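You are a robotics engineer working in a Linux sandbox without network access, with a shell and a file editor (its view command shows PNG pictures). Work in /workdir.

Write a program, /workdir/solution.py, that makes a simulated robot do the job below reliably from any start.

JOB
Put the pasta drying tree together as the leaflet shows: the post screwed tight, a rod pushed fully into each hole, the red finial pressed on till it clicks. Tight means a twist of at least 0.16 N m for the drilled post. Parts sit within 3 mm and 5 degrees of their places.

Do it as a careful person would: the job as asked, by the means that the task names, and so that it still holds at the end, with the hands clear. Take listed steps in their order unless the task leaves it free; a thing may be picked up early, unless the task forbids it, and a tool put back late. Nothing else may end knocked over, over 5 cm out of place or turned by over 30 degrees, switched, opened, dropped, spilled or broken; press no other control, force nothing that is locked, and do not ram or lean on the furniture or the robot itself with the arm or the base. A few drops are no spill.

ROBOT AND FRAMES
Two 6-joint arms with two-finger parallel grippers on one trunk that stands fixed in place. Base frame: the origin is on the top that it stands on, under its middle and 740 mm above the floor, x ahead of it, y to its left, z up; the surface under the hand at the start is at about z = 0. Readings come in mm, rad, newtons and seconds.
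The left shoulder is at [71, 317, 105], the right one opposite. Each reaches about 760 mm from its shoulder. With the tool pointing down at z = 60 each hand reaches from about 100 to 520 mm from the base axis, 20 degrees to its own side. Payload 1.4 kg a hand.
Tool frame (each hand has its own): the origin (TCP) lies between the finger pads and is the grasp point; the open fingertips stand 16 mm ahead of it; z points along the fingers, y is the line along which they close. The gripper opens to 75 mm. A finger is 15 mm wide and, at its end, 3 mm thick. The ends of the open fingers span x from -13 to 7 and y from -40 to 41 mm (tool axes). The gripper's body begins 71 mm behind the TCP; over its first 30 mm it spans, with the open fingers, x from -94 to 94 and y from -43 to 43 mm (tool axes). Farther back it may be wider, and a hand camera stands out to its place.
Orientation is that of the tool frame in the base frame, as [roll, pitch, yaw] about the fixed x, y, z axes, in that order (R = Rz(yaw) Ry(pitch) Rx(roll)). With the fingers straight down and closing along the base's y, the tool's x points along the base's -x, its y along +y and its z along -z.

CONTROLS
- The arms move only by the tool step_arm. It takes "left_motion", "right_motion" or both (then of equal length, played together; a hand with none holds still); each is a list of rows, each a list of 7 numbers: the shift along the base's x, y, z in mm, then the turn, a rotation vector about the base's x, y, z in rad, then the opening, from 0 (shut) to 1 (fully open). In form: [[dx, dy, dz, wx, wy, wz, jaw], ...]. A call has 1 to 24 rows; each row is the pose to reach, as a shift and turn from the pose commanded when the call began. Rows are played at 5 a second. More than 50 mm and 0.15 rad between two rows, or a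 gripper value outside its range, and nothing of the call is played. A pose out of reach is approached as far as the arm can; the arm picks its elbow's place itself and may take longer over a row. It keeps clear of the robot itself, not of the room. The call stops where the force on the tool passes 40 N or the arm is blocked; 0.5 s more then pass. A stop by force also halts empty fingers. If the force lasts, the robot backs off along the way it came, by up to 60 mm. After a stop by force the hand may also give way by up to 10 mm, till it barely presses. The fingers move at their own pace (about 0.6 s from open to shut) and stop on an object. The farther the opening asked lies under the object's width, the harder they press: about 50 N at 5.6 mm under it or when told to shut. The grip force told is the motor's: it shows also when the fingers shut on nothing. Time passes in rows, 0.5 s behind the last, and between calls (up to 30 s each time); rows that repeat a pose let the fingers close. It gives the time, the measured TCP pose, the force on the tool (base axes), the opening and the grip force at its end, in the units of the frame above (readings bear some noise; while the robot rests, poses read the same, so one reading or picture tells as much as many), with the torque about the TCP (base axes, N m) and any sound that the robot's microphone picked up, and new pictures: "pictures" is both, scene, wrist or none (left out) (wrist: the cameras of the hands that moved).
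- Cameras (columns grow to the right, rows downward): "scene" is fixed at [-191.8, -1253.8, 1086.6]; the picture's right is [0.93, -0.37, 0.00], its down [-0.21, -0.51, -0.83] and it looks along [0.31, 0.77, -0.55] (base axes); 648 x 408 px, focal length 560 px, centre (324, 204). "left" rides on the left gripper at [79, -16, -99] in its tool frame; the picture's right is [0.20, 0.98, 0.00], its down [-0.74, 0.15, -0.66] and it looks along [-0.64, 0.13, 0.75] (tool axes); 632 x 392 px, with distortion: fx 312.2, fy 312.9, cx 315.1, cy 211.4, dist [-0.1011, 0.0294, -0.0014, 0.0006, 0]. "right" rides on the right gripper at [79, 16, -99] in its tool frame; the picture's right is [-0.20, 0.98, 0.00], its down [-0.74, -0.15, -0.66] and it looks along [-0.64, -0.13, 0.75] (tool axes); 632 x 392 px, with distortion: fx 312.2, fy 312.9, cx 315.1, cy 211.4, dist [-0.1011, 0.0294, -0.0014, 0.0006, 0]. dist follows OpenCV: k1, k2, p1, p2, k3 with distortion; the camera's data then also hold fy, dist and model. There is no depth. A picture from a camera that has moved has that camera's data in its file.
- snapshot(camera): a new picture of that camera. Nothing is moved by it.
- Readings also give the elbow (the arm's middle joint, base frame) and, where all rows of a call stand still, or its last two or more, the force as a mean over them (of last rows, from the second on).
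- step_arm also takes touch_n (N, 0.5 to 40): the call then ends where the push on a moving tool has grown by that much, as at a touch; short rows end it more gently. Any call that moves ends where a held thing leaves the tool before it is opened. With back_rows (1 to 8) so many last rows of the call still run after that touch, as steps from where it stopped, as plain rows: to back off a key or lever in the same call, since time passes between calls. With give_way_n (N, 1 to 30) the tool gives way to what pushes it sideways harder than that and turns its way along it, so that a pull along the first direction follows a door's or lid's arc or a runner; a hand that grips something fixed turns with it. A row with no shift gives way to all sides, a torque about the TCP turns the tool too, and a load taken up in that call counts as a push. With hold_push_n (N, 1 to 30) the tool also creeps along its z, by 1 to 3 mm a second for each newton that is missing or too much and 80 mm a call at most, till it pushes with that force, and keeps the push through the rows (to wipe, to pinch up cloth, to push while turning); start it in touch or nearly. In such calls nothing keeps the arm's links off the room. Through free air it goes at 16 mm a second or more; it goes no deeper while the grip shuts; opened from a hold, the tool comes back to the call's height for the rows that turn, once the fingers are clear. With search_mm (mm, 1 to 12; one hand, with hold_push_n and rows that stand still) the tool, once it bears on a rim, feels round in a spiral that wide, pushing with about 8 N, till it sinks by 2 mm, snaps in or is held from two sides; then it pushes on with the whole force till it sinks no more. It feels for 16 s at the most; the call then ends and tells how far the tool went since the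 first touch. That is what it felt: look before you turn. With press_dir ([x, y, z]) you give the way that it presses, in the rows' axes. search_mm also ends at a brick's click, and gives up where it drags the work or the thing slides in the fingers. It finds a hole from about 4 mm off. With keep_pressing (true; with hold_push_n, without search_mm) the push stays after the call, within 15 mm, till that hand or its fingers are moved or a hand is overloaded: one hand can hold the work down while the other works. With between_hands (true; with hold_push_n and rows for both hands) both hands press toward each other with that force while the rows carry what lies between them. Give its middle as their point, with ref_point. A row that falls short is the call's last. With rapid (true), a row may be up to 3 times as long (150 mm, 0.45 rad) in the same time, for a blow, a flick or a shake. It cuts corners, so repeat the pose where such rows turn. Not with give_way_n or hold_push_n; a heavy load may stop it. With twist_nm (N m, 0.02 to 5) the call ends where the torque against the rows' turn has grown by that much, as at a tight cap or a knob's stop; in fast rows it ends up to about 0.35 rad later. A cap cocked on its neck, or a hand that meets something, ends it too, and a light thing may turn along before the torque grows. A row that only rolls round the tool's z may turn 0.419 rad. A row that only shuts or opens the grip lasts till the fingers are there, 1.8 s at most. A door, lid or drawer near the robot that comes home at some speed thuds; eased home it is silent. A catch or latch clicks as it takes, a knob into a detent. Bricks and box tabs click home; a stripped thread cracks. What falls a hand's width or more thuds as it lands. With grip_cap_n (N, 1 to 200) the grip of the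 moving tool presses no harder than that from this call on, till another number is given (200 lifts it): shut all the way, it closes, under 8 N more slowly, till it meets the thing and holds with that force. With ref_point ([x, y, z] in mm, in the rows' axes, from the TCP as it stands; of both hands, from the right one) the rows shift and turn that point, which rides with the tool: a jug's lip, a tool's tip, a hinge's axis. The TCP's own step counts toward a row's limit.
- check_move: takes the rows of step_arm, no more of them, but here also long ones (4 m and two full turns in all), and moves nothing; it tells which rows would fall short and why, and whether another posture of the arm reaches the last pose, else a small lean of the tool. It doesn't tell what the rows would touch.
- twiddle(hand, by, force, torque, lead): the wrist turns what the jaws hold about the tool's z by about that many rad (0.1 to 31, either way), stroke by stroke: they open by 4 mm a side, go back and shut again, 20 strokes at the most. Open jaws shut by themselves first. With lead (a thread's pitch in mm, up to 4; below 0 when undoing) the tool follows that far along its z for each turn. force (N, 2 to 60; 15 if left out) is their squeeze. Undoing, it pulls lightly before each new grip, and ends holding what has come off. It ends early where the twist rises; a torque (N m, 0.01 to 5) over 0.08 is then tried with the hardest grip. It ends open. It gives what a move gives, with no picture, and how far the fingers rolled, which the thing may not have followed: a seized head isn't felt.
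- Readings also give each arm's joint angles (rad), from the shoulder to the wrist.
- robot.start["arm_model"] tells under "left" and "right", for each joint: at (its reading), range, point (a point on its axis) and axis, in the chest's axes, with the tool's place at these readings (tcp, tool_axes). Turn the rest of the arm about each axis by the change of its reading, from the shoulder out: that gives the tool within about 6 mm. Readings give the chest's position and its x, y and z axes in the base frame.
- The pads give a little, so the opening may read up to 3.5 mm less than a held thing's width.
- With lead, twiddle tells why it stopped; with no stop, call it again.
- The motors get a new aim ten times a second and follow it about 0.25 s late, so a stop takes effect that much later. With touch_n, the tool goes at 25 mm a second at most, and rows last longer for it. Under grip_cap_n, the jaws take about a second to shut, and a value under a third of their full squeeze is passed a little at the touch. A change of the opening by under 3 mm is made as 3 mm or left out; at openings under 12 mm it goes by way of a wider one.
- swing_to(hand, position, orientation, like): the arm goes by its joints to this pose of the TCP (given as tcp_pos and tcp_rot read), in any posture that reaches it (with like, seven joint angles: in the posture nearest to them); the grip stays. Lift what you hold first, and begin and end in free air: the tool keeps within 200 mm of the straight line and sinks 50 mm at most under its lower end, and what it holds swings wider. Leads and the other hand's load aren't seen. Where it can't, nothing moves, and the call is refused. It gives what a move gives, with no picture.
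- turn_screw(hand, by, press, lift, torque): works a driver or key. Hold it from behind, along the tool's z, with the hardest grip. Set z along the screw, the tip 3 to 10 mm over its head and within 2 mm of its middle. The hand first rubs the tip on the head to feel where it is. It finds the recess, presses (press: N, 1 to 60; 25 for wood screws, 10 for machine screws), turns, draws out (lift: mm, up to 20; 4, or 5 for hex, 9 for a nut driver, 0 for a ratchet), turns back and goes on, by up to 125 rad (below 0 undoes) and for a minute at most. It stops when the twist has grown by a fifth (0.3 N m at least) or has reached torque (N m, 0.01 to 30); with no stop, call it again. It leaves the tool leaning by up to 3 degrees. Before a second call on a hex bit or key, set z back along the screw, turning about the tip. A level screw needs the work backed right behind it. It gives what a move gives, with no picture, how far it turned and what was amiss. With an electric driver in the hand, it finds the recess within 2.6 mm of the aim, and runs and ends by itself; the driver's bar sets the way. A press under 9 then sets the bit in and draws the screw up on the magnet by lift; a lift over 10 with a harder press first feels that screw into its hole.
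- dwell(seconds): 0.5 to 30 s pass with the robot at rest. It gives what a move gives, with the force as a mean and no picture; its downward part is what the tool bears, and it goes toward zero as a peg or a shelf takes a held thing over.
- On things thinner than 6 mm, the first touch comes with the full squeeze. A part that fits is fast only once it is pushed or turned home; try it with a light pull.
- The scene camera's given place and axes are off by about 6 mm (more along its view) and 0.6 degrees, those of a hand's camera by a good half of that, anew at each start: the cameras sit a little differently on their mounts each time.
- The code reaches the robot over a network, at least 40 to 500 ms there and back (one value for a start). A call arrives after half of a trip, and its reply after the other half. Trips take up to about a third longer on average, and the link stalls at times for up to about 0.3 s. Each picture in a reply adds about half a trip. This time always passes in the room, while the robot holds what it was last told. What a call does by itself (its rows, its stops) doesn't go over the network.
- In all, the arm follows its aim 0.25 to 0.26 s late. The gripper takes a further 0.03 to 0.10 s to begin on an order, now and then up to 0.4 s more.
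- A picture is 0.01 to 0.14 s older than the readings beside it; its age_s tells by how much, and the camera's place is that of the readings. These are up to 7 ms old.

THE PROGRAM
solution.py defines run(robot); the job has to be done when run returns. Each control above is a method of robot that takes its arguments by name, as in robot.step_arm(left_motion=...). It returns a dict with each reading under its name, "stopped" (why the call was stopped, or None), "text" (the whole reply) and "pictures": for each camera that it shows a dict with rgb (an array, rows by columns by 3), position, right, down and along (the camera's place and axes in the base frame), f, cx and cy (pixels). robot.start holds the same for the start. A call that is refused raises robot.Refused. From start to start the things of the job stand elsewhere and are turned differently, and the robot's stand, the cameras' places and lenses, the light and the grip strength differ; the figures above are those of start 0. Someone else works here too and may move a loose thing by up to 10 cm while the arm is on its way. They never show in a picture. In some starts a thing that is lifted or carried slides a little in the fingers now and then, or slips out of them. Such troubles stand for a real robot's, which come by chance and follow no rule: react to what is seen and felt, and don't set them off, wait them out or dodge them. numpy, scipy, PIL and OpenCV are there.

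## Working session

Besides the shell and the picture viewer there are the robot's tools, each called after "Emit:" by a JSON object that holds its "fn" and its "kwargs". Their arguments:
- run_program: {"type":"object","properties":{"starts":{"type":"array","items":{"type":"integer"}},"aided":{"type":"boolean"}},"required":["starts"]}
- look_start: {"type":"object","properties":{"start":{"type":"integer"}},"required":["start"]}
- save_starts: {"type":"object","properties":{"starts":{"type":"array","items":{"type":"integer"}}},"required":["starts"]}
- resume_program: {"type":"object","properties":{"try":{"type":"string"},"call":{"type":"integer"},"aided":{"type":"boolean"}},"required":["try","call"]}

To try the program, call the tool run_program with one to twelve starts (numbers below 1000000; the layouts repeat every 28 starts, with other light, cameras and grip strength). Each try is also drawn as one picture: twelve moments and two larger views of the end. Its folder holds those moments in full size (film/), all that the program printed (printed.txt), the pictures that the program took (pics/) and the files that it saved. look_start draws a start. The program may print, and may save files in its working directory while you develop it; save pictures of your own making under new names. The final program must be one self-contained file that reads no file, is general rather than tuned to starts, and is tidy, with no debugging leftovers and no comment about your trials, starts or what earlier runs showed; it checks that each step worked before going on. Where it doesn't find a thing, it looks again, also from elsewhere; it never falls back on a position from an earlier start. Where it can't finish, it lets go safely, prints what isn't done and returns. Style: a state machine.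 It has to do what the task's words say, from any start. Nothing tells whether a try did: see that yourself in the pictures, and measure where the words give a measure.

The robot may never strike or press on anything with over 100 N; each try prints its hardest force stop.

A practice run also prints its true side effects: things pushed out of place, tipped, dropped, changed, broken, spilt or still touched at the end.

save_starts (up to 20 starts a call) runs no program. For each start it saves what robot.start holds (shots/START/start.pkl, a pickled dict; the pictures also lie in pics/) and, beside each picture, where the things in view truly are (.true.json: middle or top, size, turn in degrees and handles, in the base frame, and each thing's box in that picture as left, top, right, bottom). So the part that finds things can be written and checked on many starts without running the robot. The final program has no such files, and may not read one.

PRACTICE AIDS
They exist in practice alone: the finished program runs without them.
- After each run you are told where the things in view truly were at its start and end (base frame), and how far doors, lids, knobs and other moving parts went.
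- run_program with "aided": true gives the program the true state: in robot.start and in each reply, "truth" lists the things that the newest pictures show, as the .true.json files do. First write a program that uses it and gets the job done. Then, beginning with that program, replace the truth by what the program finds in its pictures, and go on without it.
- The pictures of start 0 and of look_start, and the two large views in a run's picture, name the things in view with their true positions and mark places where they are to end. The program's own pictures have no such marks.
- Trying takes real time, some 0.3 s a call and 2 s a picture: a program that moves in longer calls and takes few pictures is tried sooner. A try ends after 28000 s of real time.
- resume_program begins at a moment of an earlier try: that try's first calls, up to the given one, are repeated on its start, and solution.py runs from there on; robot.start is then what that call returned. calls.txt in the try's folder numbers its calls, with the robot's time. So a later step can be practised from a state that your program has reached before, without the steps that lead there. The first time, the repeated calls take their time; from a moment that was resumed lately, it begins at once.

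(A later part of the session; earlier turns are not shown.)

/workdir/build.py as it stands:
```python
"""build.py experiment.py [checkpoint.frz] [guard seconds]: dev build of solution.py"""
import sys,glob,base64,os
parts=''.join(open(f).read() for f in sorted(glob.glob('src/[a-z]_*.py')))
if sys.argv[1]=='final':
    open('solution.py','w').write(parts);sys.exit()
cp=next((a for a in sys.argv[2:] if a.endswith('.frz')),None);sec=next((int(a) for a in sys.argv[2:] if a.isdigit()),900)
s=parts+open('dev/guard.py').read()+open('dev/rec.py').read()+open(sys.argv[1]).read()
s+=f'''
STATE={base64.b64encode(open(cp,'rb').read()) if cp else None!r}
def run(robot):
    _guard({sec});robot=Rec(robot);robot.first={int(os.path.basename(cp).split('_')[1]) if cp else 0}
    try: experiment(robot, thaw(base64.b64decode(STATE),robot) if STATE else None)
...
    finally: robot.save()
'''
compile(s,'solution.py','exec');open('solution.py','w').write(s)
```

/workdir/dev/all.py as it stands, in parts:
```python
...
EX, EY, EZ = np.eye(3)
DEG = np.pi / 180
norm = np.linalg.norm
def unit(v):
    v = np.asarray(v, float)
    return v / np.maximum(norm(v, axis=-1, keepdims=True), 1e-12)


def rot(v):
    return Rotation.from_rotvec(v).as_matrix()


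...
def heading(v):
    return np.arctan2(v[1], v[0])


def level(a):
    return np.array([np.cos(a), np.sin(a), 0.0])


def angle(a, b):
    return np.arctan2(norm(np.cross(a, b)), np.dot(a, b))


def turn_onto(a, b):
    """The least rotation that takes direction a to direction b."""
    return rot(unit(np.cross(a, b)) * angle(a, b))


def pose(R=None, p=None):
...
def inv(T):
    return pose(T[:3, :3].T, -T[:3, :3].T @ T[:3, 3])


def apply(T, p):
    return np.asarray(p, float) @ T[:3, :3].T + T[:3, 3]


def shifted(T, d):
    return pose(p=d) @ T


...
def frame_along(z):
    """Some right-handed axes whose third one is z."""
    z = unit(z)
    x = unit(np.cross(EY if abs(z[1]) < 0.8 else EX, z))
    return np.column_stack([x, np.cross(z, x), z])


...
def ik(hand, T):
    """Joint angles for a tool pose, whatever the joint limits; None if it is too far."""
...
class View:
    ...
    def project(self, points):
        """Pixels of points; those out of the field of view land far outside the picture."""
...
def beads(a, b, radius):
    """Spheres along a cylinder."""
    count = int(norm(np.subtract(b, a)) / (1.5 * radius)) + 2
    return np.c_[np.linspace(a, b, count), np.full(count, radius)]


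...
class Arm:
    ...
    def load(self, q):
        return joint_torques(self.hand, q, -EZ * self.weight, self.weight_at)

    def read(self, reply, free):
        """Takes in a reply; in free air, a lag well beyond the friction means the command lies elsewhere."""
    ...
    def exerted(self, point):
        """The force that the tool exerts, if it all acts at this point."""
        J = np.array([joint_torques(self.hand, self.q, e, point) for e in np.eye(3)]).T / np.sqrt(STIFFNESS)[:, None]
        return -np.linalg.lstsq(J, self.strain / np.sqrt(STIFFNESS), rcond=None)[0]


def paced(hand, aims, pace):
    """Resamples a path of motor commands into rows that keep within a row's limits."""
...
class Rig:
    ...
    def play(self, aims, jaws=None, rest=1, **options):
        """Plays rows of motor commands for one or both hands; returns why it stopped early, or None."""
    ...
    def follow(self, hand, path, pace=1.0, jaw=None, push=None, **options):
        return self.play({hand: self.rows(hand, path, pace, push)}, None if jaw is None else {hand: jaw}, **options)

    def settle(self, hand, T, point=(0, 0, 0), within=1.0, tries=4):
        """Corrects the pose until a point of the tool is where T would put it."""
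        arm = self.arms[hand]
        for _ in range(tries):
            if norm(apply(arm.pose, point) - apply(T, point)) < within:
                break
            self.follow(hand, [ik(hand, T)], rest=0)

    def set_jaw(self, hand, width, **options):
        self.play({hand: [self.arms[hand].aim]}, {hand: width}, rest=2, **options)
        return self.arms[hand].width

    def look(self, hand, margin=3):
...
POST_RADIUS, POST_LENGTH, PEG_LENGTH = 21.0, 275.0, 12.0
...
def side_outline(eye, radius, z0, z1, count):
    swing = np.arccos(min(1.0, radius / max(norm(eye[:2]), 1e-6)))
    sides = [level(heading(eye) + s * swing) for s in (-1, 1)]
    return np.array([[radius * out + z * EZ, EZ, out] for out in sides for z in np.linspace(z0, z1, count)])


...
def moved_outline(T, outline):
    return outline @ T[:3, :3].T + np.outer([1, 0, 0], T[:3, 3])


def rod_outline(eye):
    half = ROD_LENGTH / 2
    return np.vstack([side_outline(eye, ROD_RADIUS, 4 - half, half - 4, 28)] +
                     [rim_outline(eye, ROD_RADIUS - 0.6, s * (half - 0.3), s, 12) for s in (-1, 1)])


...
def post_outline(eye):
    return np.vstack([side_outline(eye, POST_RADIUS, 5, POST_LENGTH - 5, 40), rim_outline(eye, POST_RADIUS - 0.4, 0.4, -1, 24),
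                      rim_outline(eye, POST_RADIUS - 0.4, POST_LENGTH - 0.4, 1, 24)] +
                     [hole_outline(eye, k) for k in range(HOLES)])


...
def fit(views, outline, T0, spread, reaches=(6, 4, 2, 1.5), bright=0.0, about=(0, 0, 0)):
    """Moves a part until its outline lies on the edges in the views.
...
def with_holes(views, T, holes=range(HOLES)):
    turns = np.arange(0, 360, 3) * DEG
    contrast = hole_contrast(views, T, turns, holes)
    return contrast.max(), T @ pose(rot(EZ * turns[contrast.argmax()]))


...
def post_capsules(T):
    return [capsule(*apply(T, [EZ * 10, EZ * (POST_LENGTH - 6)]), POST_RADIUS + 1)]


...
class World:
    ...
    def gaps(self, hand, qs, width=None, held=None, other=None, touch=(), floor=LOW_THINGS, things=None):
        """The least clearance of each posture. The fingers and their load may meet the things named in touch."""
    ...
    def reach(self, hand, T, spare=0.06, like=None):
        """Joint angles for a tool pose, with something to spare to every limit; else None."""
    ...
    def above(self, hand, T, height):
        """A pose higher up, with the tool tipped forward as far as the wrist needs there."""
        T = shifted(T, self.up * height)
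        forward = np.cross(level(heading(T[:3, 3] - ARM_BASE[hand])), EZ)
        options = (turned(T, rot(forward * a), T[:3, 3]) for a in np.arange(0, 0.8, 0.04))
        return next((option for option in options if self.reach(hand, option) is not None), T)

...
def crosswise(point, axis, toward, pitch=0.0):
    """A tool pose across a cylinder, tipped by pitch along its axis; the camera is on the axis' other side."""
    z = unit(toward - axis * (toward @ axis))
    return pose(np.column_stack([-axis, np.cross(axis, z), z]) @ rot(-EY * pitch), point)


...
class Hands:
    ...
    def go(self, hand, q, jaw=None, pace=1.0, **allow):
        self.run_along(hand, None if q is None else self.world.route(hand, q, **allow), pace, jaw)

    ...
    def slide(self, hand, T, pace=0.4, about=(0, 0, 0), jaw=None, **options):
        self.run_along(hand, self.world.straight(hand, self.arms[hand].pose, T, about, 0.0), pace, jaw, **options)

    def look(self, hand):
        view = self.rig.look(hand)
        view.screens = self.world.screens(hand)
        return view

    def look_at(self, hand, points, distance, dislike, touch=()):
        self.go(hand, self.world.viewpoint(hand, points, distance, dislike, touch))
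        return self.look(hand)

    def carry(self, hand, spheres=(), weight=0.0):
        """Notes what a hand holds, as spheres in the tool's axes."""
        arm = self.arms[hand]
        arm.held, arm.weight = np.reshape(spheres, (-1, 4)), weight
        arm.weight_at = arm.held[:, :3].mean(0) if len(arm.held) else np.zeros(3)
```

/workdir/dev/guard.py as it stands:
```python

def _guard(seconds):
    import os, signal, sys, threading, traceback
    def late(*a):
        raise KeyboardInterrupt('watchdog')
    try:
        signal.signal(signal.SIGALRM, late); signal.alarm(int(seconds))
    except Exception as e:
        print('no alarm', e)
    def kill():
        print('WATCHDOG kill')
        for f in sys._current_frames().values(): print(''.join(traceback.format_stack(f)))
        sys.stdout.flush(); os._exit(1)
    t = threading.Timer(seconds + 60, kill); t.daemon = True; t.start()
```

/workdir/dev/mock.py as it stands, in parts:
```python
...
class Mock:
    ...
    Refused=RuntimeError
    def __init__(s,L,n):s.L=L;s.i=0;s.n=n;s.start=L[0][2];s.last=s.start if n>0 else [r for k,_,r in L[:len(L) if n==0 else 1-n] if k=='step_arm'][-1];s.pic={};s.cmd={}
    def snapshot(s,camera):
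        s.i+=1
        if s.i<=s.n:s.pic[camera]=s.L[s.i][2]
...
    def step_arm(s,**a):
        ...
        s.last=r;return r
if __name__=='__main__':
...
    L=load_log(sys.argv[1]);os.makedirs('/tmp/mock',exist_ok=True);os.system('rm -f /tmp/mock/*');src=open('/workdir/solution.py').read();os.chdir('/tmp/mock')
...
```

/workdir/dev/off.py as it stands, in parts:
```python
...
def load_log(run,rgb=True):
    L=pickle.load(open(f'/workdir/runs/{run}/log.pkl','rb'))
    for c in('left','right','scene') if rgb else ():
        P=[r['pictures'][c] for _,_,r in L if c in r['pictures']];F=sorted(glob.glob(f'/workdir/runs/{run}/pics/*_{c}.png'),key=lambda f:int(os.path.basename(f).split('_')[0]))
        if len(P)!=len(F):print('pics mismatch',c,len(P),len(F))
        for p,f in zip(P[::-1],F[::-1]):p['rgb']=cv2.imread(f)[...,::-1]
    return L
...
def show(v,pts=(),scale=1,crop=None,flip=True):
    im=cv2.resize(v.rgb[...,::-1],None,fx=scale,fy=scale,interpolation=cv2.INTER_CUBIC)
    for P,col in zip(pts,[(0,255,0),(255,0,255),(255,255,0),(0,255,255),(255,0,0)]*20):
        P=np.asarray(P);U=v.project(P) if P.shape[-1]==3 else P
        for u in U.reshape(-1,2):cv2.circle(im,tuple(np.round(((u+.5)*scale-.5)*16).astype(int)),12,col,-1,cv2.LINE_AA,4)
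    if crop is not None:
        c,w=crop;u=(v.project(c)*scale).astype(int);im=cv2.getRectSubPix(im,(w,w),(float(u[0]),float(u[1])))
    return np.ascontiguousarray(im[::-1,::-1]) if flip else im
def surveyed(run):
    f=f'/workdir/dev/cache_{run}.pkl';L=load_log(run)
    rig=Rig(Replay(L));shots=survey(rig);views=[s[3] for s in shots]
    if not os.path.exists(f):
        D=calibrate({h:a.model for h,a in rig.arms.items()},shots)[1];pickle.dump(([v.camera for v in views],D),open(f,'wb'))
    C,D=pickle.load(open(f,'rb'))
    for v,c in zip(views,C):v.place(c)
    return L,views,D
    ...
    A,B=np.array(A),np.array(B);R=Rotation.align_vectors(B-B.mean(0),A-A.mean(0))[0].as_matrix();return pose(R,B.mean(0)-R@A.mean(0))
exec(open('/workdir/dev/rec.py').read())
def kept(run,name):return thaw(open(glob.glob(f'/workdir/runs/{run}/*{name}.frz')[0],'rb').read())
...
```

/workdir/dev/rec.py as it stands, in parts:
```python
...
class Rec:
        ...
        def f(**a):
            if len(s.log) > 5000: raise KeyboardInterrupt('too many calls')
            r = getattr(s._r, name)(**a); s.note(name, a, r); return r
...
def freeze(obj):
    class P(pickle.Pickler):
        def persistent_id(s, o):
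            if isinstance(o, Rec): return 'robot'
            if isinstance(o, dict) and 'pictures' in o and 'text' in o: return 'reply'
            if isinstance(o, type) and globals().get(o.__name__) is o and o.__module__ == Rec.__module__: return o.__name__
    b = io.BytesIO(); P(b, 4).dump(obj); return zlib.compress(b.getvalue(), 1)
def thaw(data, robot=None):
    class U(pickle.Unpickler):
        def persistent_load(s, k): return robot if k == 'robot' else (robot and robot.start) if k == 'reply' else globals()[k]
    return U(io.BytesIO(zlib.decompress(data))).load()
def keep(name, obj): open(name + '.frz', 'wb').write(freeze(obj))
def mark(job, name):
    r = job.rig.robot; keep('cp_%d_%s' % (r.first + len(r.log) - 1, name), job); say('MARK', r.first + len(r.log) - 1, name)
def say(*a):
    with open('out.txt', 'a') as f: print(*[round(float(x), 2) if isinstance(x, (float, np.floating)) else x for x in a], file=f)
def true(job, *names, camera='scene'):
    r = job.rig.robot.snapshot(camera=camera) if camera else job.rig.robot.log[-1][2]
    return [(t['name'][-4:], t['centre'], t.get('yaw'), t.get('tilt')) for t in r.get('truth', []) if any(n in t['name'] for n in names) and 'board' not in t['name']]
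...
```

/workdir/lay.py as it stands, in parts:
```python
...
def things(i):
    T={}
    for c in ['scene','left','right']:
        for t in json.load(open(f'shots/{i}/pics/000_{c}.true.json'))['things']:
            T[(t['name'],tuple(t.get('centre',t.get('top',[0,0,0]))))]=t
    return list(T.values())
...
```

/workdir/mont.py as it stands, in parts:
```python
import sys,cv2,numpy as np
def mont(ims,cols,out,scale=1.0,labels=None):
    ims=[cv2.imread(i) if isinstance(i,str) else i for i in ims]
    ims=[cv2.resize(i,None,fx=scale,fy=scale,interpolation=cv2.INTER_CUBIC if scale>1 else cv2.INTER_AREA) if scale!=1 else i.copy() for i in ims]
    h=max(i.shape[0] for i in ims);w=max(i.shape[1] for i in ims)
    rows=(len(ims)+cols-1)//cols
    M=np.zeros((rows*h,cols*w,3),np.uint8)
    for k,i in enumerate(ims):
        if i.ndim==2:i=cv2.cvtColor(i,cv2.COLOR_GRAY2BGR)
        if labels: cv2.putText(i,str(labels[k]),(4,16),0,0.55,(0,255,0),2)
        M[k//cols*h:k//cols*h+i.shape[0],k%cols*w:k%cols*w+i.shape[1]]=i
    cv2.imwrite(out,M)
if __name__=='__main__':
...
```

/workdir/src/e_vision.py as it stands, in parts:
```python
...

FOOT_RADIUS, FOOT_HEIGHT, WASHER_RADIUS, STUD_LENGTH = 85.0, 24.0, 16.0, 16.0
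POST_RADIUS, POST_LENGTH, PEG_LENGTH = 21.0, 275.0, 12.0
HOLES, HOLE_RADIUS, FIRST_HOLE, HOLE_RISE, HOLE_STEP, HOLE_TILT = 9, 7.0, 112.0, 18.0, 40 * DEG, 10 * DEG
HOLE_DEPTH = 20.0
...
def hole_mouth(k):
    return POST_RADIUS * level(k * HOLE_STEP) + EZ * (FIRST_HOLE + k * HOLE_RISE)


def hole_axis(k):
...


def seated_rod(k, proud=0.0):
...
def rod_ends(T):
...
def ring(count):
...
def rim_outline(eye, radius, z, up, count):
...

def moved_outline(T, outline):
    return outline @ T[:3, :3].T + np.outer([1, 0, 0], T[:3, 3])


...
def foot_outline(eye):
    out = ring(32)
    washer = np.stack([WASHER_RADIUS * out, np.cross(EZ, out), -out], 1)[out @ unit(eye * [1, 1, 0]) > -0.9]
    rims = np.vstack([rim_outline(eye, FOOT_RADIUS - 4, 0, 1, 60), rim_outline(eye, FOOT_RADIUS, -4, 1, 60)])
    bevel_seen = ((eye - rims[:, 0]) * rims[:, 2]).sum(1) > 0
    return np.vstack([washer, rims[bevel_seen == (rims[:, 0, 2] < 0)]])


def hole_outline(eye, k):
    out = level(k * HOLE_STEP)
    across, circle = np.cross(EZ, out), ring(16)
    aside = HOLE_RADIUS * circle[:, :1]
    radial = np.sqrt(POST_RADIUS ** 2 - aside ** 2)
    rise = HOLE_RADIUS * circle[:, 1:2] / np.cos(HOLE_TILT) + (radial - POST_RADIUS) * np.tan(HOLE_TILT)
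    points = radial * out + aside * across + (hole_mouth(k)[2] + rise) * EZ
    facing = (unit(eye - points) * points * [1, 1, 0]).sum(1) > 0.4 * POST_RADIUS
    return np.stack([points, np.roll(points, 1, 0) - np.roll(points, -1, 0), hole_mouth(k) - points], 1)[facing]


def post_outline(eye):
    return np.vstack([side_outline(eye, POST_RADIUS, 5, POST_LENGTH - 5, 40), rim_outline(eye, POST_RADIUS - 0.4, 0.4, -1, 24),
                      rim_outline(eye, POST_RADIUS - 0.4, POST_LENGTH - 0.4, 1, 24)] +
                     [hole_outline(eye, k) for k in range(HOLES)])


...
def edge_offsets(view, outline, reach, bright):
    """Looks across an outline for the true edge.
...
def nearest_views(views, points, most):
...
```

Emit:
{"fn": "resume_program", "kwargs": {"try": "011_start3", "call": 272, "aided": true}}

```text
start 3: the program ran to its end; ended at 468 s after 1 calls; force stops 1, the hardest at 44 N; side effects: pt post is still touched; picture: runs/012_start3/film.png
truly, at the start (base frame, mm): pasta tree foot middle [363.0, 230.0, 20.0], turned 2.0 degrees; beech rod middle [311.0, 414.0, 24.0], turned 0.0 degrees; beech rod middle [451.0, 445.0, 14.0], turned 92.0 degrees; beech rod middle [311.0, 504.0, 24.0], turned 0.0 degrees; beech rod middle [311.0, 549.0, 24.0], turned 0.0 degrees; beech rod middle [311.0, 594.0, 24.0], turned 0.0 degrees; beech rod middle [323.0, -93.0, 24.0], turned 2.0 degrees; beech rod middle [324.0, -138.0, 24.0], turned 2.0 degrees; beech rod middle [326.0, -183.0, 24.0], turned 2.0 degrees; beech rod middle [327.0, -228.0, 24.0], turned 2.0 degrees; drilled post middle [364.0, -25.0, 35.0], turned -88.0 degrees; red finial middle [578.0, 444.0, 18.0], turned -135.0 degrees; right rod board middle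 [364.0, -121.0, 18.0], turned -88.0 degrees; yellow t-shirt middle [598.0, 199.0, 32.0], its own corners (two of the hem, then the upper outer ends) [[519.0, 195.0, 1.0], [591.0, 203.0, 1.0], [647.0, 101.0, 1.0], [543.0, 276.0, 1.0]], the middle of its top edge [682.0, 177.0, 5.0], 21% lying open; left rod board middle [351.0, 514.0, 12.0], turned -90.0 degrees; pasta tree leaflet middle [665.0, -150.0, 133.0], turned -96.0 degrees
truly, at the end (base frame, mm): pasta tree foot middle [337.0, 225.0, 23.0], turned -6.0 degrees; beech rod middle [311.0, 414.0, 24.0], turned 0.0 degrees; beech rod middle [450.0, 445.0, 14.0], turned 92.0 degrees; beech rod middle [311.0, 504.0, 24.0], turned 0.0 degrees; beech rod middle [311.0, 549.0, 24.0], turned 0.0 degrees; beech rod middle [311.0, 594.0, 24.0], turned 0.0 degrees; beech rod middle [323.0, -100.0, 24.0], turned 2.0 degrees; beech rod middle [324.0, -145.0, 24.0], turned 2.0 degrees; beech rod middle [326.0, -190.0, 24.0], turned 2.0 degrees; beech rod middle [327.0, -235.0, 24.0], turned 2.0 degrees; drilled post middle [345.0, 223.0, 171.0], turned 9.0 degrees; red finial middle [578.0, 444.0, 18.0], turned -135.0 degrees; yellow t-shirt middle [598.0, 199.0, 32.0], its own corners (two of the hem, then the upper outer ends) [[519.0, 195.0, 1.0], [591.0, 203.0, 1.0], [647.0, 101.0, 1.0], [543.0, 276.0, 1.0]], the middle of its top edge [682.0, 177.0, 5.0], 21% lying open; left rod board middle [351.0, 514.0, 12.0], turned -90.0 degrees; right rod board middle [364.0, -128.0, 18.0], turned -88.0 degrees
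e "solution.py", line 1388, in run
    try: experiment(robot, thaw(base64.b64decode(STATE),robot) if STATE else None)
         ~~~~~~~~~~^^^^^^^^^^^^^^^^^^^^^^^^^^^^^^^^^^^^^^^^^^^^^^^^^^^^^^^^^^^^^^^
  File "solution.py", line 1363, in experiment
    rig.set_jaw(h,75);rig.touching.clear();rig.take(rig.reply);J.slide('left',shifted(A['left'].pose,[0,50,10]));J.stand_aside('left')
                                                               ~~~~~~~^^^^^^^^^^^^^^^^^^^^^^^^^^^^^^^^^^^^^^^^^^
  File "solution.py", line 1283, in slide
    self.run_along(hand, self.world.straight(hand, self.arms[hand].pose, T, about, 0.0), pace, jaw, **options)
    ~~~~~~~~~~~~~~^^^^^^^^^^^^^^^^^^^^^^^^^^^^^^^^^^^^^^^^^^^^^^^^^^^^^^^^^^^^^^^^^^^^^^^^^^^^^^^^^^^^^^^^^^^^
  File "solution.py", line 1271, in run_along
    raise Trouble(f"the {hand} arm can't reach")
<run_path>.Trouble: the left arm can't reach
```

```bash
cd /workdir; ./o
```

```text
== runs/012_start3
e "solution.py" line 1388 in run
 try: experiment(robot thaw(base64.b64decode(STATE)robot) if STATE else None)
 ~~~~~~~~~~^^^^^^^^^^^^^^^^^^^^^^^^^^^^^^^^^^^^^^^^^^^^^^^^^^^^^^^^^^^^^^^
 File "solution.py" line 1363 in experiment
 rig.set_jaw(h75);rig.touching.clear();rig.take(rig.reply);J.slide(leftshifted(A[left].pose[05010]));J.stand_aside(left)
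 ~~~~~~~^^^^^^^^^^^^^^^^^^^^^^^^^^^^^^^^^^^^^^^^^^
 File "solution.py" line 1283 in slide
 self.run_along(hand self.world.straight(hand self.arms[hand].pose T about 0) pace jaw **options)
 ~~~~~~~~~~~~~~^^^^^^^^^^^^^^^^^^^^^^^^^^^^^^^^^^^^^^^^^^^^^^^^^^^^^^^^^^^^^^^^^^^^^^^^^^^^^^^^^^^^^^^^^^^^
 File "solution.py" line 1271 in run_along
 raise Trouble(f"the {hand} arm cant reach")
<run_path>.Trouble: the left arm cant reach

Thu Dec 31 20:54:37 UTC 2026
```

```bash
cd /workdir; sed -i "s/J.slide('left',shifted(A\['left'\].pose,\[0,50,10\]))/rig.follow('left',[A['left'].q+[.2,-.1,0,0,0,0]],.4)/" dev/e5.py
python3 - <<'EOF'
s=open('/workdir/dev/mock.py').read()
s=s.replace("s.start=s.last=L[0][2];","s.start=L[0][2];s.last=s.start if n>0 else [r for k,_,r in L[:len(L) if n==0 else 1-n] if k=='step_arm'][-1];")
s=s.replace("        return s.pic.get(camera,s.start)","        return s.pic.get(camera) or next((r for _,_,r in s.L[::-1] if 'rgb' in r['pictures'].get(camera,{})),None) or OTHERLOG[0][2]\n    def dwell(s,**a):return s.last")
s=s.replace("if __name__=='__main__':","if __name__=='__main__':\n    OTHERLOG=load_log('007_start3')")
open('/workdir/dev/mock.py','w').write(s)
s=open('/workdir/build.py').read()
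s=s.replace("except BaseException: print(traceback.format_exc()[-900:])","except BaseException as e: say('EXC',repr(e),[(f.name,f.lineno) for f in traceback.extract_tb(e.__traceback__)][1:])")
open('/workdir/build.py','w').write(s)
EOF
python3 build.py dev/e5.py runs/011_start3/cp_272_tight.frz 1000; OMP_NUM_THREADS=1 python3 dev/mock.py 011_start3 0 | tail -2 | cut -c1-300
```

```text
post [321.2 158.3  28.5] -65.29 0.19 145
MARK 352 tight
```

Emit:
{"fn": "resume_program", "kwargs": {"try": "011_start3", "call": 272, "aided": true}}

```text
start 3: the program ran to its end; ended at 604 s after 79 calls; force stops 0; side effects: none; picture: runs/013_start3/film.png
truly, at the start (base frame, mm): pasta tree foot middle [363.0, 230.0, 20.0], turned 2.0 degrees; beech rod middle [311.0, 414.0, 24.0], turned 0.0 degrees; beech rod middle [451.0, 445.0, 14.0], turned 92.0 degrees; beech rod middle [311.0, 504.0, 24.0], turned 0.0 degrees; beech rod middle [311.0, 549.0, 24.0], turned 0.0 degrees; beech rod middle [311.0, 594.0, 24.0], turned 0.0 degrees; beech rod middle [323.0, -93.0, 24.0], turned 2.0 degrees; beech rod middle [324.0, -138.0, 24.0], turned 2.0 degrees; beech rod middle [326.0, -183.0, 24.0], turned 2.0 degrees; beech rod middle [327.0, -228.0, 24.0], turned 2.0 degrees; drilled post middle [364.0, -25.0, 35.0], turned -88.0 degrees; red finial middle [578.0, 444.0, 18.0], turned -135.0 degrees; right rod board middle [364.0, -121.0, 18.0], turned -88.0 degrees; yellow t-shirt middle [598.0, 199.0, 32.0], its own corners (two of the hem, then the upper outer ends) [[519.0, 195.0, 1.0], [591.0, 203.0, 1.0], [647.0, 101.0, 1.0], [543.0, 276.0, 1.0]], the middle of its top edge [682.0, 177.0, 5.0], 21% lying open; left rod board middle [351.0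, 514.0, 12.0], turned -90.0 degrees; pasta tree leaflet middle [665.0, -150.0, 133.0], turned -96.0 degrees
truly, at the end (base frame, mm): pasta tree foot middle [296.0, 241.0, 20.0], turned -91.0 degrees; beech rod middle [311.0, 414.0, 24.0], turned 0.0 degrees; beech rod middle [450.0, 445.0, 14.0], turned 92.0 degrees; beech rod middle [311.0, 504.0, 24.0], turned 0.0 degrees; beech rod middle [311.0, 549.0, 24.0], turned 0.0 degrees; beech rod middle [311.0, 594.0, 24.0], turned 0.0 degrees; beech rod middle [323.0, -100.0, 24.0], turned 2.0 degrees; drilled post middle [296.0, 241.0, 168.0], turned -76.0 degrees; red finial middle [578.0, 444.0, 18.0], turned -135.0 degrees; left rod board middle [351.0, 514.0, 12.0], turned -90.0 degrees; right rod board middle [364.0, -128.0, 18.0], turned -88.0 degrees
```

```bash
cd /workdir; ./o
```

```text
== runs/013_start3
post [324.1 226.8 28.9] 128.41 0.62 33
4 strain [ -0 -236.7 -63 -84.9 1.4 -0 ] [ 0.1 0.7 -3.6] [(foot [336 225 20] -6 0) (post [336 225 168] 9 0)]
4 lag [-3.9 1.9 32.3] [-6.9 1.3 0.2] strain [ 0 -80.4 -162.6 -71.5 21.7 -4.1] twist 0.31 [-0.05 0.03 0.42] [] [(foot [325 226 20] -24 0) (post [325 226 168] -9 0)]
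4 lag [-0.4 9.2 68.2] [-14.9 8.4 -1.1] strain [ 0 -290.3 0 -83.5 35.5 -3.1] twist 1.55 [-0.03 0.13 0.55] [] [(foot [314 235 20] -43 0) (post [314 235 168] -28 0)]
post [327.6 243.6 27.9] -123.97 0.71 72
9 strain [ 45.5 -456.5 -355.2 -171.9 28.5 -0.8] [ 0.5 -1 -8 ] [(foot [317 233 21] -42 1) (post [318 235 169] -27 1)]
9 lag [-8.3 8.5 70.4] [-15.2 5.6 -3.1] strain [ 0 -398.1 -402.5 -181.4 46.5 -6.1] twist 0.64 [-0.2 0.08 0.7] [] [(foot [317 233 20] -56 0) (post [317 233 168] -41 0)]
9 lag [-8.3 26.5 47.6] [-18.5 5.4 -4 ] strain [ 48.7 -626.9 -239.1 -160.3 4.9 1 ] twist 1.24 [0.09 0.21 0.15] [] [(foot [303 238 20] -74 0) (post [304 238 168] -59 0)]
post [309.6 240.2 28.5] -156.65 0.73 72
15 strain [ 0 -882.7 -588.6 -286.9 45.4 -0 ] [ 1.1 2.6 -14.9] [(foot [305 237 21] -73 1) (post [308 238 169] -58 1)]
15 lag [-7 19.4 75.2] [-17.3 4.8 -3.7] strain [ -0 -843.2 -646.9 -298.9 48.8 0 ] twist 0.62 [-0.18 0.24 0.79] [] [(foot [303 237 20] -81 0) (post [303 237 168] -66 0)]
15 lag [-10.8 26 67.5] [-10.1 5.1 -4.8] strain [ 0 -898.8 -562.8 -282.9 27.3 0 ] twist 1.31 [-0.09 0.36 0.64] [] [(foot [300 237 20] -87 0) (post [300 237 168] -72 0)]
post [319.5 247.4 29.3] -174.24 0.7 73
post [333.5 243.3 28.5] -100.18 0.23 172
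MARK 351 tight
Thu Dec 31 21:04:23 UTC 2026
```

```bash
cd /workdir
cat > dev/t7.py <<'EOF'
exec(open('dev/off.py').read())
V,T=kept('013_start3','views');J=kept('013_start3','tight');W=J.world
T=pose(frame_along(W.up),[286,235,25])
T=fit(V,lambda e:side_outline(e,POST_RADIUS,5,270,40),T,[15,15,.5,.01,.01,.01],(10,4)).T;c,T=with_holes(V,T)
f=fit(V,post_outline,T,[3,3,2,.01,.01,.1]);print(c,f.T[:3,3],f.T[:3,2]*1000,heading(f.T[:3,0])/DEG,f.share,f.count);T=f.T;pickle.dump(T,open('dev/post13.pkl','wb'))
mont([show(v,[moved_outline(T,post_outline(apply(inv(T),v.eye)))[:,0]]) for v in V],3,'v/a.png')
EOF
python3 dev/t7.py
```

```text
5.816903830697216 [290.7 230.9  27.3] [   6.     6.3 1000. ] -164.6710285131902 0.7903726708074534 509
```

View /workdir/v/a.png

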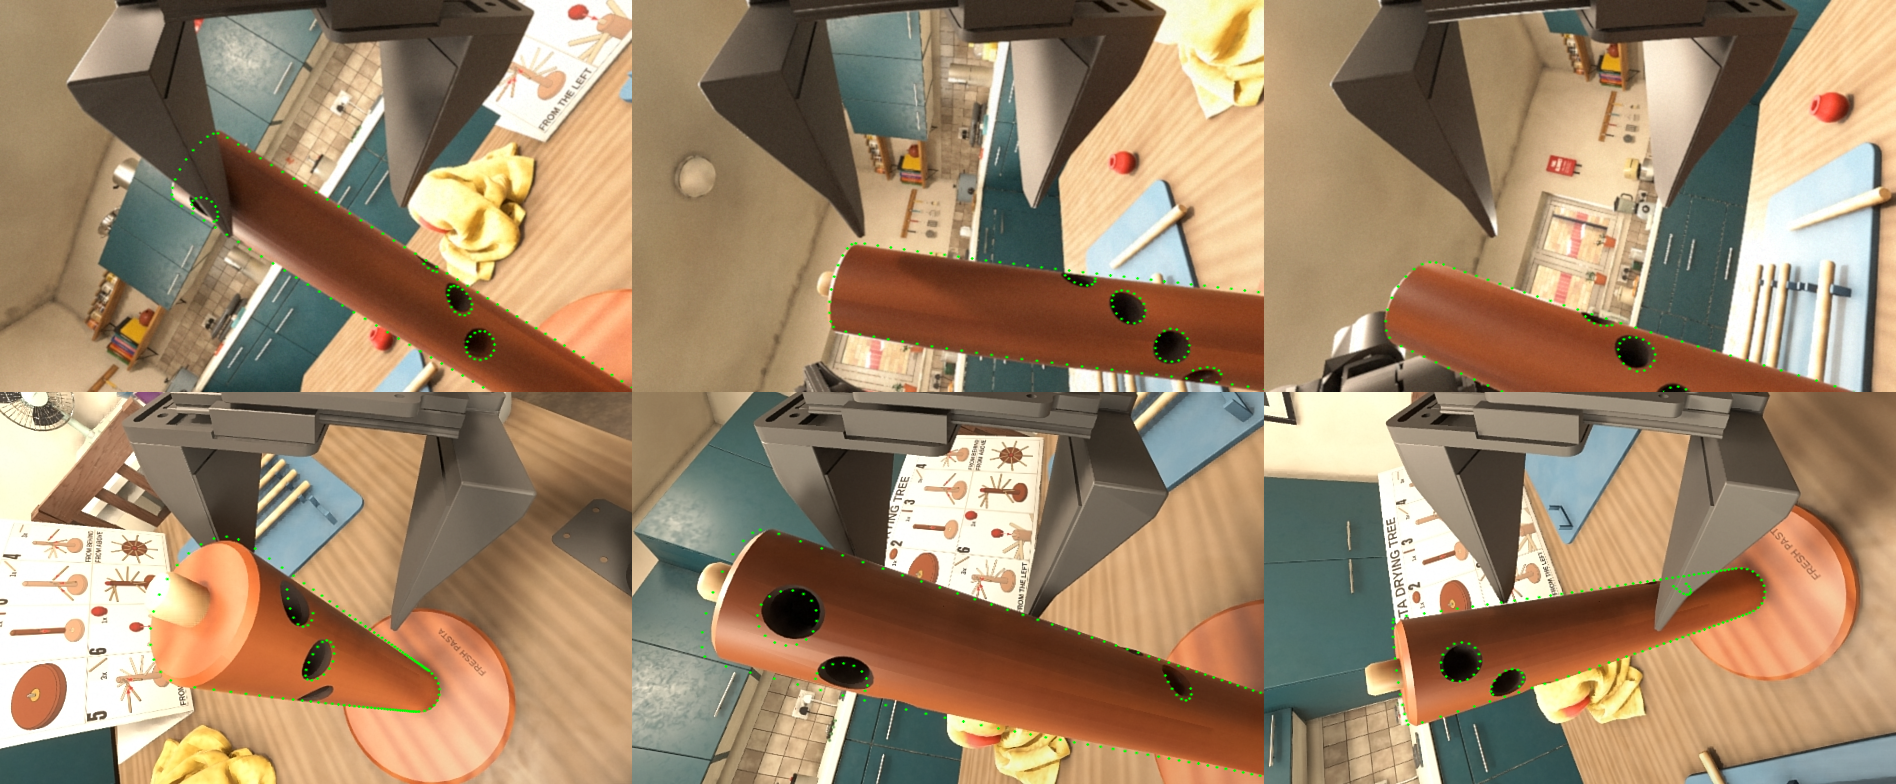

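```bash
cd /workdir; python3 - <<'EOF'
s=open('/workdir/src/e_vision.py').read()
s=s.replace("POST_RADIUS, POST_LENGTH, PEG_LENGTH = 21.0, 275.0, 12.0","POST_RADIUS, POST_LENGTH, POST_BEVEL, PEG_LENGTH = 21.0, 275.0, 3.0, 12.0")
s=s.replace("rim_outline(eye, POST_RADIUS - 0.4, POST_LENGTH - 0.4, 1, 24)] +","bevel_outline(eye, POST_RADIUS, POST_LENGTH, POST_BEVEL, 24)] +")
s=s.replace('''def moved_outline(''','''def bevel_outline(eye, radius, z, bevel, count):
    out = ring(count)
    upper, lower = (radius - bevel) * out + z * EZ, radius * out + (z - bevel) * EZ
    slope_seen = ((eye - lower) * (out + EZ)).sum(1) > 0
    edges = [(upper, slope_seen != (eye[2] > z)), (lower, slope_seen != (((eye - lower) * out).sum(1) > 0))]
    return np.vstack([np.stack([points, np.cross(EZ, out), out + EZ], 1)[on_edge] for points, on_edge in edges])


def moved_outline(''')
a=s.index("    rims = np.vstack([rim_outline(eye, FOOT_RADIUS - 4");b=s.index("def hole_outline")
s=s[:a]+"    return np.vstack([washer, bevel_outline(eye, FOOT_RADIUS, 0, FOOT_BEVEL, 60)])\n\n\n"+s[b:]
s=s.replace("FOOT_RADIUS, FOOT_HEIGHT, WASHER_RADIUS, STUD_LENGTH = 85.0, 24.0, 16.0, 16.0","FOOT_RADIUS, FOOT_HEIGHT, FOOT_BEVEL, WASHER_RADIUS, STUD_LENGTH = 85.0, 24.0, 4.0, 16.0, 16.0")
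open('/workdir/src/e_vision.py','w').write(s)
EOF
cat >> dev/off.py <<'EOF'
def refine_dims(sets,outline,names,about=(0,0,0),bright=0.,spread=[2,2,2,.01,.01,.02],rounds=4):
    G=globals();items=[[v,T] for V,T in sets for v in V]
    for it in range(rounds):
        H=np.diag([1/(0.1 if 'STEP' in n or 'TILT' in n else 3.)**2 for n in names]);g=np.zeros(len(names));res=[]
        for v,T0 in items:
            v.doubt=0;f=fit([v],outline,T0,spread,(3,1.5,1),bright,about);T=f.T
            if f.count<20:continue
            P=lambda:moved_outline(T,outline(apply(inv(T),v.eye)));O=P();pts,nrm,off,w=edge_offsets(v,O,1.5,bright);i=cdist(pts,O[:,0]).argmin(1)
            cols=[]
            for n in names:
                G[n]+=1e-5;cols.append(((v.project(P()[i,0])-v.project(pts))*nrm).sum(1)/1e-5);G[n]-=1e-5
            s=((v.project(pts[:,None]+.05*T[:3,:3].T)-v.project(pts)[:,None])*nrm[:,None]).sum(-1)/.05;B=np.c_[s,np.cross(apply(inv(T),pts)-about,s)];A=np.array(cols).T
            w=w/(1+(off/.7)**2)**2/.5**2;Hb=np.linalg.inv(B.T@(w[:,None]*B)+np.diag(np.array(spread)**-2.));C=A.T@(w[:,None]*B)
            H+=A.T@(w[:,None]*A)-C@Hb@C.T;g+=A.T@(w*off)-C@Hb@(B.T@(w*off))*0;res+=list(abs(off))
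        d=np.linalg.solve(H,g)
        for n,x in zip(names,d):G[n]+=0.7*x
    print('res',np.median(res),{n:(round(G[n]/(DEG if 'STEP' in n or 'TILT' in n else 1),2).item(),round(s,3).item()) for n,s in zip(names,np.sqrt(np.diag(np.linalg.inv(H))))})
EOF
cat > dev/t8.py <<'EOF'
exec(open('dev/off.py').read())
V,_=kept('013_start3','views');sets=[(V,pickle.load(open('dev/post13.pkl','rb')))];fs=[];rs=[]
for run in ('007_start3','007_start8','007_start17'):
    L,views,D=surveyed(run);F=pickle.load(open(f'dev/found_{run}.pkl','rb'));sets.append((views,F[1][1]));fs.append((views,F[0][1]));rs+=[(nearest_views(views,np.linspace(*rod_ends(T),5),4),T) for n,T in F[3:8]]
refine_dims(sets,post_outline,['POST_RADIUS','POST_LENGTH','POST_BEVEL','HOLE_RADIUS','FIRST_HOLE','HOLE_RISE','HOLE_STEP'],EZ*150,rounds=6)
refine_dims(sets[:1],post_outline,['POST_LENGTH','POST_BEVEL','HOLE_RADIUS','HOLE_RISE','HOLE_STEP'],EZ*150,rounds=6)
refine_dims(fs,foot_outline,['FOOT_RADIUS','FOOT_BEVEL','WASHER_RADIUS'])
refine_dims(rs,rod_outline,['ROD_RADIUS','ROD_LENGTH'],bright=1.)
EOF
OMP_NUM_THREADS=1 python3 dev/t8.py
```

```text
res 0.19217294454574585 {'POST_RADIUS': (20.93, 0.02), 'POST_LENGTH': (274.32, 0.249), 'POST_BEVEL': (1.94, 0.166), 'HOLE_RADIUS': (6.8, 0.018), 'FIRST_HOLE': (111.91, 0.133), 'HOLE_RISE': (17.96, 0.021), 'HOLE_STEP': (40.07, 0.0)}
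res 0.24368098378181458 {'POST_LENGTH': (274.59, 0.253), 'POST_BEVEL': (1.65, 0.221), 'HOLE_RADIUS': (7.03, 0.024), 'HOLE_RISE': (18.04, 0.031), 'HOLE_STEP': (40.25, 0.001)}
res 0.11812804639339447 {'FOOT_RADIUS': (85.23, 0.101), 'FOOT_BEVEL': (5.2, 0.212), 'WASHER_RADIUS': (17.06, 0.027)}
res 0.13775619119405746 {'ROD_RADIUS': (5.68, 0.011), 'ROD_LENGTH': (169.58, 0.169)}
```

```bash
cd /workdir; sed -i 's/= 85.0, 24.0, 4.0, 16.0, 16.0/= 85.0, 24.0, 5.0, 17.0, 16.0/; s/= 21.0, 275.0, 3.0, 12.0/= 21.0, 275.0, 2.0, 12.0/; s/= 9, 7.0, 112.0/= 9, 6.9, 112.0/' src/e_vision.py
cat >> dev/rec.py <<'EOF'
def near_true(J,name,p,camera=None):
    T=true(J,name,camera=camera);return min(T,key=lambda t:norm(np.array(t[1])-p)) if T else None
EOF
python3 - <<'EOF'
exec(open('/workdir/dev/off.py').read())
J=kept('013_start3','tight');J.post=pickle.load(open('dev/post13.pkl','rb'));J.world.things['post']=post_capsules(J.post);open('dev/cp_351_a.frz','wb').write(freeze(J))
print([r[:3,3] for r in J.rods])
EOF
cat > dev/e6.py <<'EOF'
def experiment(robot, J):
    rig,W,A=J.rig,J.world,J.arms;h='left';o='right';a=A[h];k=6
    R=min(J.rods,key=lambda r:norm(r[:3,3]-[305,497,24]));ax=R[:3,2]*np.sign(R[0,2])
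    G=crosswise(R[:3,3],ax,-W.up,0.1)@pose(p=[4,0,-5]);P=W.above(h,G,60)
    J.go(h,W.reach(h,P),jaw=36);J.slide(h,shifted(G,W.up*22));rig.settle(h,shifted(G,W.up*20),within=1.5);J.slide(h,G,.3);say('at',(a.pose-G)[:3,3])
    rig.touching.add(h);say(rig.set_jaw(h,0));grip=inv(a.pose)@R;grip[1,3]=0;J.slide(h,P);rig.touching.clear();J.carry(h,beads(*rod_ends(grip),7),0.12)
    best=(-1e9,)
    for flip in (0,np.pi):
        g=grip@pose(rot(EX*flip))
        for phi in np.arange(0,6.28,.15):
            Ts=[J.post@seated_rod(k,p)@pose(rot(EZ*phi))@inv(g) for p in (70,0)];qs=[W.reach(h,T,.15) for T in Ts]
            if any(q is None for q in qs) or W.gaps(h,np.array(qs),held=()).min()<15:continue
            sc=-abs(Ts[0][2,2]+.6)+(apply(g,-EZ*85)[0]<0)
            if sc>best[0]:best=(sc,g,phi,qs)
    _,J.grip,J.phi,qs=best;say(qs[0],apply(J.grip,-EZ*85));J.go(h,qs[0])
    mouth=apply(J.post,hole_mouth(k));axis=J.post[:3,:3]@hole_axis(k)
    goal=lambda p:pose(turn_onto((a.pose@J.grip)[:3,2],J.post[:3,:3]@hole_axis(k))@(a.pose@J.grip)[:3,:3],(J.post@seated_rod(k,p))[:3,3])@inv(J.grip)
    J.slide(h,goal(30))
    pts=np.array([mouth-axis*30,mouth+axis*60]);V=[J.look(h)]
    for d in (unit(np.cross(axis,EZ)+axis*.3+EZ*.2),unit(np.cross(axis,EZ)*.6+EZ)):
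        V.append(J.look_at(o,pts,150,lambda u:angle(u,d),['post']))
    def measure(V,tag):
        f=fit(V,post_outline,J.post,[2,2,2,.008,.008,.04],(4,2,1.5),about=EZ*200);J.post=f.T
        r=fit(V,rod_outline,a.pose@J.grip,[2,2,3,.03,.03,1e-4],(5,3,1.5),1.0);J.grip=inv(a.pose)@r.T
        F=pose(np.column_stack([np.cross(EZ,level(k*HOLE_STEP)),np.cross(hole_axis(k),np.cross(EZ,level(k*HOLE_STEP))),hole_axis(k)]),hole_mouth(k));X=inv(J.post@F)@r.T
        say(tag,'tip',apply(X,-EZ*85),'dir',X[:2,2]*1000,f.share,r.share,r.count,'F',a.exerted(apply(J.grip,-EZ*85)),true(J,'post',camera=None),near_true(J,'rod',r.T[:3,3]))
        return apply(X,-EZ*85)
    measure(V,'first');keep('views',(V,J.post,a.pose@J.grip))
    for i in range(5):
        J.slide(h,goal(24),.2,rest=2)
        if norm(measure([J.look(h),J.look(o)],'hover')[:2])<0.8:break
    mark(J,'hover');rig.touching.add(h);c=a.command.copy()
    for d in (4,8,12,16,20,25):
        rig.play({h:paced(h,np.array([a.aim,ik(h,shifted(c,-axis*d))]),.1)});measure([J.look(h),J.look(o)],d)
    mark(J,'in');rig.follow(h,[a.q],.2);rig.set_jaw(h,40);say(true(J,'post',camera=o),near_true(J,'rod',a.pose[:3,3]))
EOF
python3 build.py dev/e6.py dev/cp_351_a.frz 1000; OMP_NUM_THREADS=1 python3 dev/mock.py 013_start3 0 | cut -c1-200 | sed -n '1,4p;$p'
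```

```text
[array([308.2, 543.5,  27.7]), array([307.6, 498.5,  27.2]), array([ 308.3, -143.6,   26. ]), array([307.4, -98.7,  25.9]), array([ 309. , -188.4,   26.6]), array([ 309.9, -233.3,   25.6]), array([309.3, 588.2,  31.4]), array([305.8, 408.4,  27. ]), array([447.3, 436.9,  14.7]), array([ 319.3, -243. ,   -3.7])]
EXC AttributeError("'NoneType' object has no attribute 'step_arm'") [('experiment', 1373), ('go', 1283), ('run_along', 1278), ('follow', 620), ('play', 599)]
EXC AttributeError("'NoneType' object has no attribute 'step_arm'") [('experiment', 1373), ('go', 1283), ('run_along', 1278), ('follow', 620), ('play', 599)]
```

```bash
cd /workdir; python3 - <<'EOF'
s=open('/workdir/dev/rec.py').read()
s=s.replace("    return U(io.BytesIO(zlib.decompress(data))).load()","    o = U(io.BytesIO(zlib.decompress(data))).load()\n    if hasattr(o, 'rig'): o.rig.robot = robot\n    return o")
open('/workdir/dev/rec.py','w').write(s)
EOF
python3 build.py dev/e6.py dev/cp_351_a.frz 1000; OMP_NUM_THREADS=1 python3 dev/mock.py 013_start3 0 | cut -c1-200 | sed -n '1,4p;$p'
```

```text
at [-3.9 -3.  -8.3]
0.0
[ 0.8 -0.9  1.1 -0.1 -1.1  1.9] [-93.3   1.1   3. ]
first tip [-0.5 -5.8  6.2] dir [-4.3 -3.5] 0.14 0.15 16 F [-0. -0. -0.] [('post', [300.0, 237.0, 168.0], -72.0, 0)] (' rod', [311.0, 414.0, 24.0], 0.0, 9)
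[('post', [300.0, 237.0, 168.0], -72.0, 0)] (' rod', [311.0, 414.0, 24.0], 0.0, 9)
```

Emit:
{"fn": "resume_program", "kwargs": {"try": "013_start3", "call": 351, "aided": true}}

```text
start 3: the program ran to its end; ended at 650 s after 39 calls; force stops 0; side effects: pt arm is still touched; picture: runs/014_start3/film.png
truly, at the start (base frame, mm): pasta tree foot middle [363.0, 230.0, 20.0], turned 2.0 degrees; beech rod middle [311.0, 414.0, 24.0], turned 0.0 degrees; beech rod middle [451.0, 445.0, 14.0], turned 92.0 degrees; beech rod middle [311.0, 504.0, 24.0], turned 0.0 degrees; beech rod middle [311.0, 549.0, 24.0], turned 0.0 degrees; beech rod middle [311.0, 594.0, 24.0], turned 0.0 degrees; beech rod middle [323.0, -93.0, 24.0], turned 2.0 degrees; beech rod middle [324.0, -138.0, 24.0], turned 2.0 degrees; beech rod middle [326.0, -183.0, 24.0], turned 2.0 degrees; beech rod middle [327.0, -228.0, 24.0], turned 2.0 degrees; drilled post middle [364.0, -25.0, 35.0], turned -88.0 degrees; red finial middle [578.0, 444.0, 18.0], turned -135.0 degrees; right rod board middle [364.0, -121.0, 18.0], turned -88.0 degrees; yellow t-shirt middle [598.0, 199.0, 32.0], its own corners (two of the hem, then the upper outer ends) [[519.0, 195.0, 1.0], [591.0, 203.0, 1.0], [647.0, 101.0, 1.0], [543.0, 276.0, 1.0]], the middle of its top edge [682.0, 177.0, 5.0], 21% lying open; left rod board middle [351.0, 514.0, 12.0], turned -90.0 degrees; pasta tree leaflet middle [665.0, -150.0, 133.0], turned -96.0 degrees
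truly, at the end (base frame, mm): pasta tree foot middle [296.0, 241.0, 20.0], turned -91.0 degrees; beech rod middle [312.0, 413.0, 24.0], turned 0.0 degrees; beech rod middle [450.0, 444.0, 14.0], turned 92.0 degrees; beech rod middle [321.0, 358.0, 252.0], turned -100.0 degrees; beech rod middle [311.0, 548.0, 24.0], turned 0.0 degrees; beech rod middle [311.0, 593.0, 24.0], turned 0.0 degrees; beech rod middle [323.0, -100.0, 24.0], turned 2.0 degrees; beech rod middle [324.0, -145.0, 24.0], turned 2.0 degrees; beech rod middle [326.0, -190.0, 24.0], turned 2.0 degrees; beech rod middle [327.0, -235.0, 24.0], turned 2.0 degrees; drilled post middle [296.0, 241.0, 168.0], turned -76.0 degrees; red finial middle [578.0, 444.0, 18.0], turned -135.0 degrees; left rod board middle [351.0, 513.0, 12.0], turned -90.0 degrees; yellow t-shirt middle [598.0, 199.0, 32.0], its own corners (two of the hem, then the upper outer ends) [[519.0, 195.0, 1.0], [591.0, 203.0, 1.0], [647.0, 101.0, 1.0], [543.0, 276.0, 1.0]], the middle of its top edge [682.0, 177.0, 5.0], 21% lying open; right rod board middle [364.0, -128.0, 18.0], turned -88.0 degrees
```

```bash
cd /workdir; ./o
```

```text
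== runs/014_start3
at [-1 -0.9 -0.5]
10.7
[ 0.8 -0.9 1.1 -0.1 -1.1 1.9] [-90.5 0.1 10.5]
first tip [-0.3 -2.1 4.6] dir [ -3.7 -21.7] 0.81 0.7 76 F [-0 -0 -0.] [(post [296 241 168] -76 0)] ( rod [323 347 261] -104 79)
hover tip [ 0.5 -0.6 3.2] dir [ 5.1 -6 ] 0.82 0.59 42 F [-0 -0 -0.] [(post [296 241 168] -76 0)] ( rod [321 347 264] -103 79)
MARK 369 hover
4 tip [-0.4 1.2 2.7] dir [ 9.9 -1 ] 0.86 0.64 46 F [ 2.2 -1.5 -0.2] [(post [296 241 168] -76 0)] ( rod [320 343 265] -103 79)
8 tip [-1.1 1.8 3.1] dir [22.5 1.3] 0.84 0.64 47 F [ 2 -1.7 -0.1] [(post [296 241 168] -76 0)] ( rod [320 343 266] -102 79)
12 tip [-2 1.6 2.4] dir [35.8 3.8] 0.82 0.58 42 F [ 0.2 -1.2 -0.1] [(post [296 240 168] -76 0)] ( rod [319 342 266] -101 79)
16 tip [-1.2 3 2.5] dir [37.6 -7.3] 0.79 0.65 47 F [ 2.1 -2.6 -0.2] [(post [296 238 169] -76 1)] ( rod [317 339 268] -101 79)
20 tip [-1.2 2.8 1.8] dir [ 52.5 -18.2] 0.82 0.65 48 F [ 2 -2.4 -0.3] [(post [296 235 170] -76 2)] ( rod [316 334 270] -101 80)
25 tip [-1.2 2.1 1.1] dir [ 61.3 -18.9] 0.77 0.69 51 F [-0.2 -1 -0.4] [(post [296 231 171] -76 3)] ( rod [315 329 271] -101 80)
MARK 387 in
[(post [296 241 168] -76 0)] ( rod [321 358 252] -100 76)
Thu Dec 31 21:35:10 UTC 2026
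```

```bash
cd /workdir; cat > dev/t9.py <<'EOF'
exec(open('dev/off.py').read())
V,P,R=kept('014_start3','views');m=apply(P,hole_mouth(6))
ims=[show(v,[moved_outline(P,post_outline(apply(inv(P),v.eye)))[:,0],moved_outline(R,rod_outline(apply(inv(R),v.eye)))[:,0]],2,(m,480)) for v in V]
F=sorted(glob.glob('runs/014_start3/pics/*_right.png'));G=sorted(glob.glob('runs/014_start3/pics/*_left.png'))
for v,f in ((V[0],G[-5]),(V[2],F[-6]),(V[2],F[-2])):v.rgb=cv2.imread(f)[...,::-1];ims.append(show(v,[],4,(m,480)))
mont(ims,3,'v/a.png')
EOF
python3 dev/t9.py
```

```text
(no output)
```

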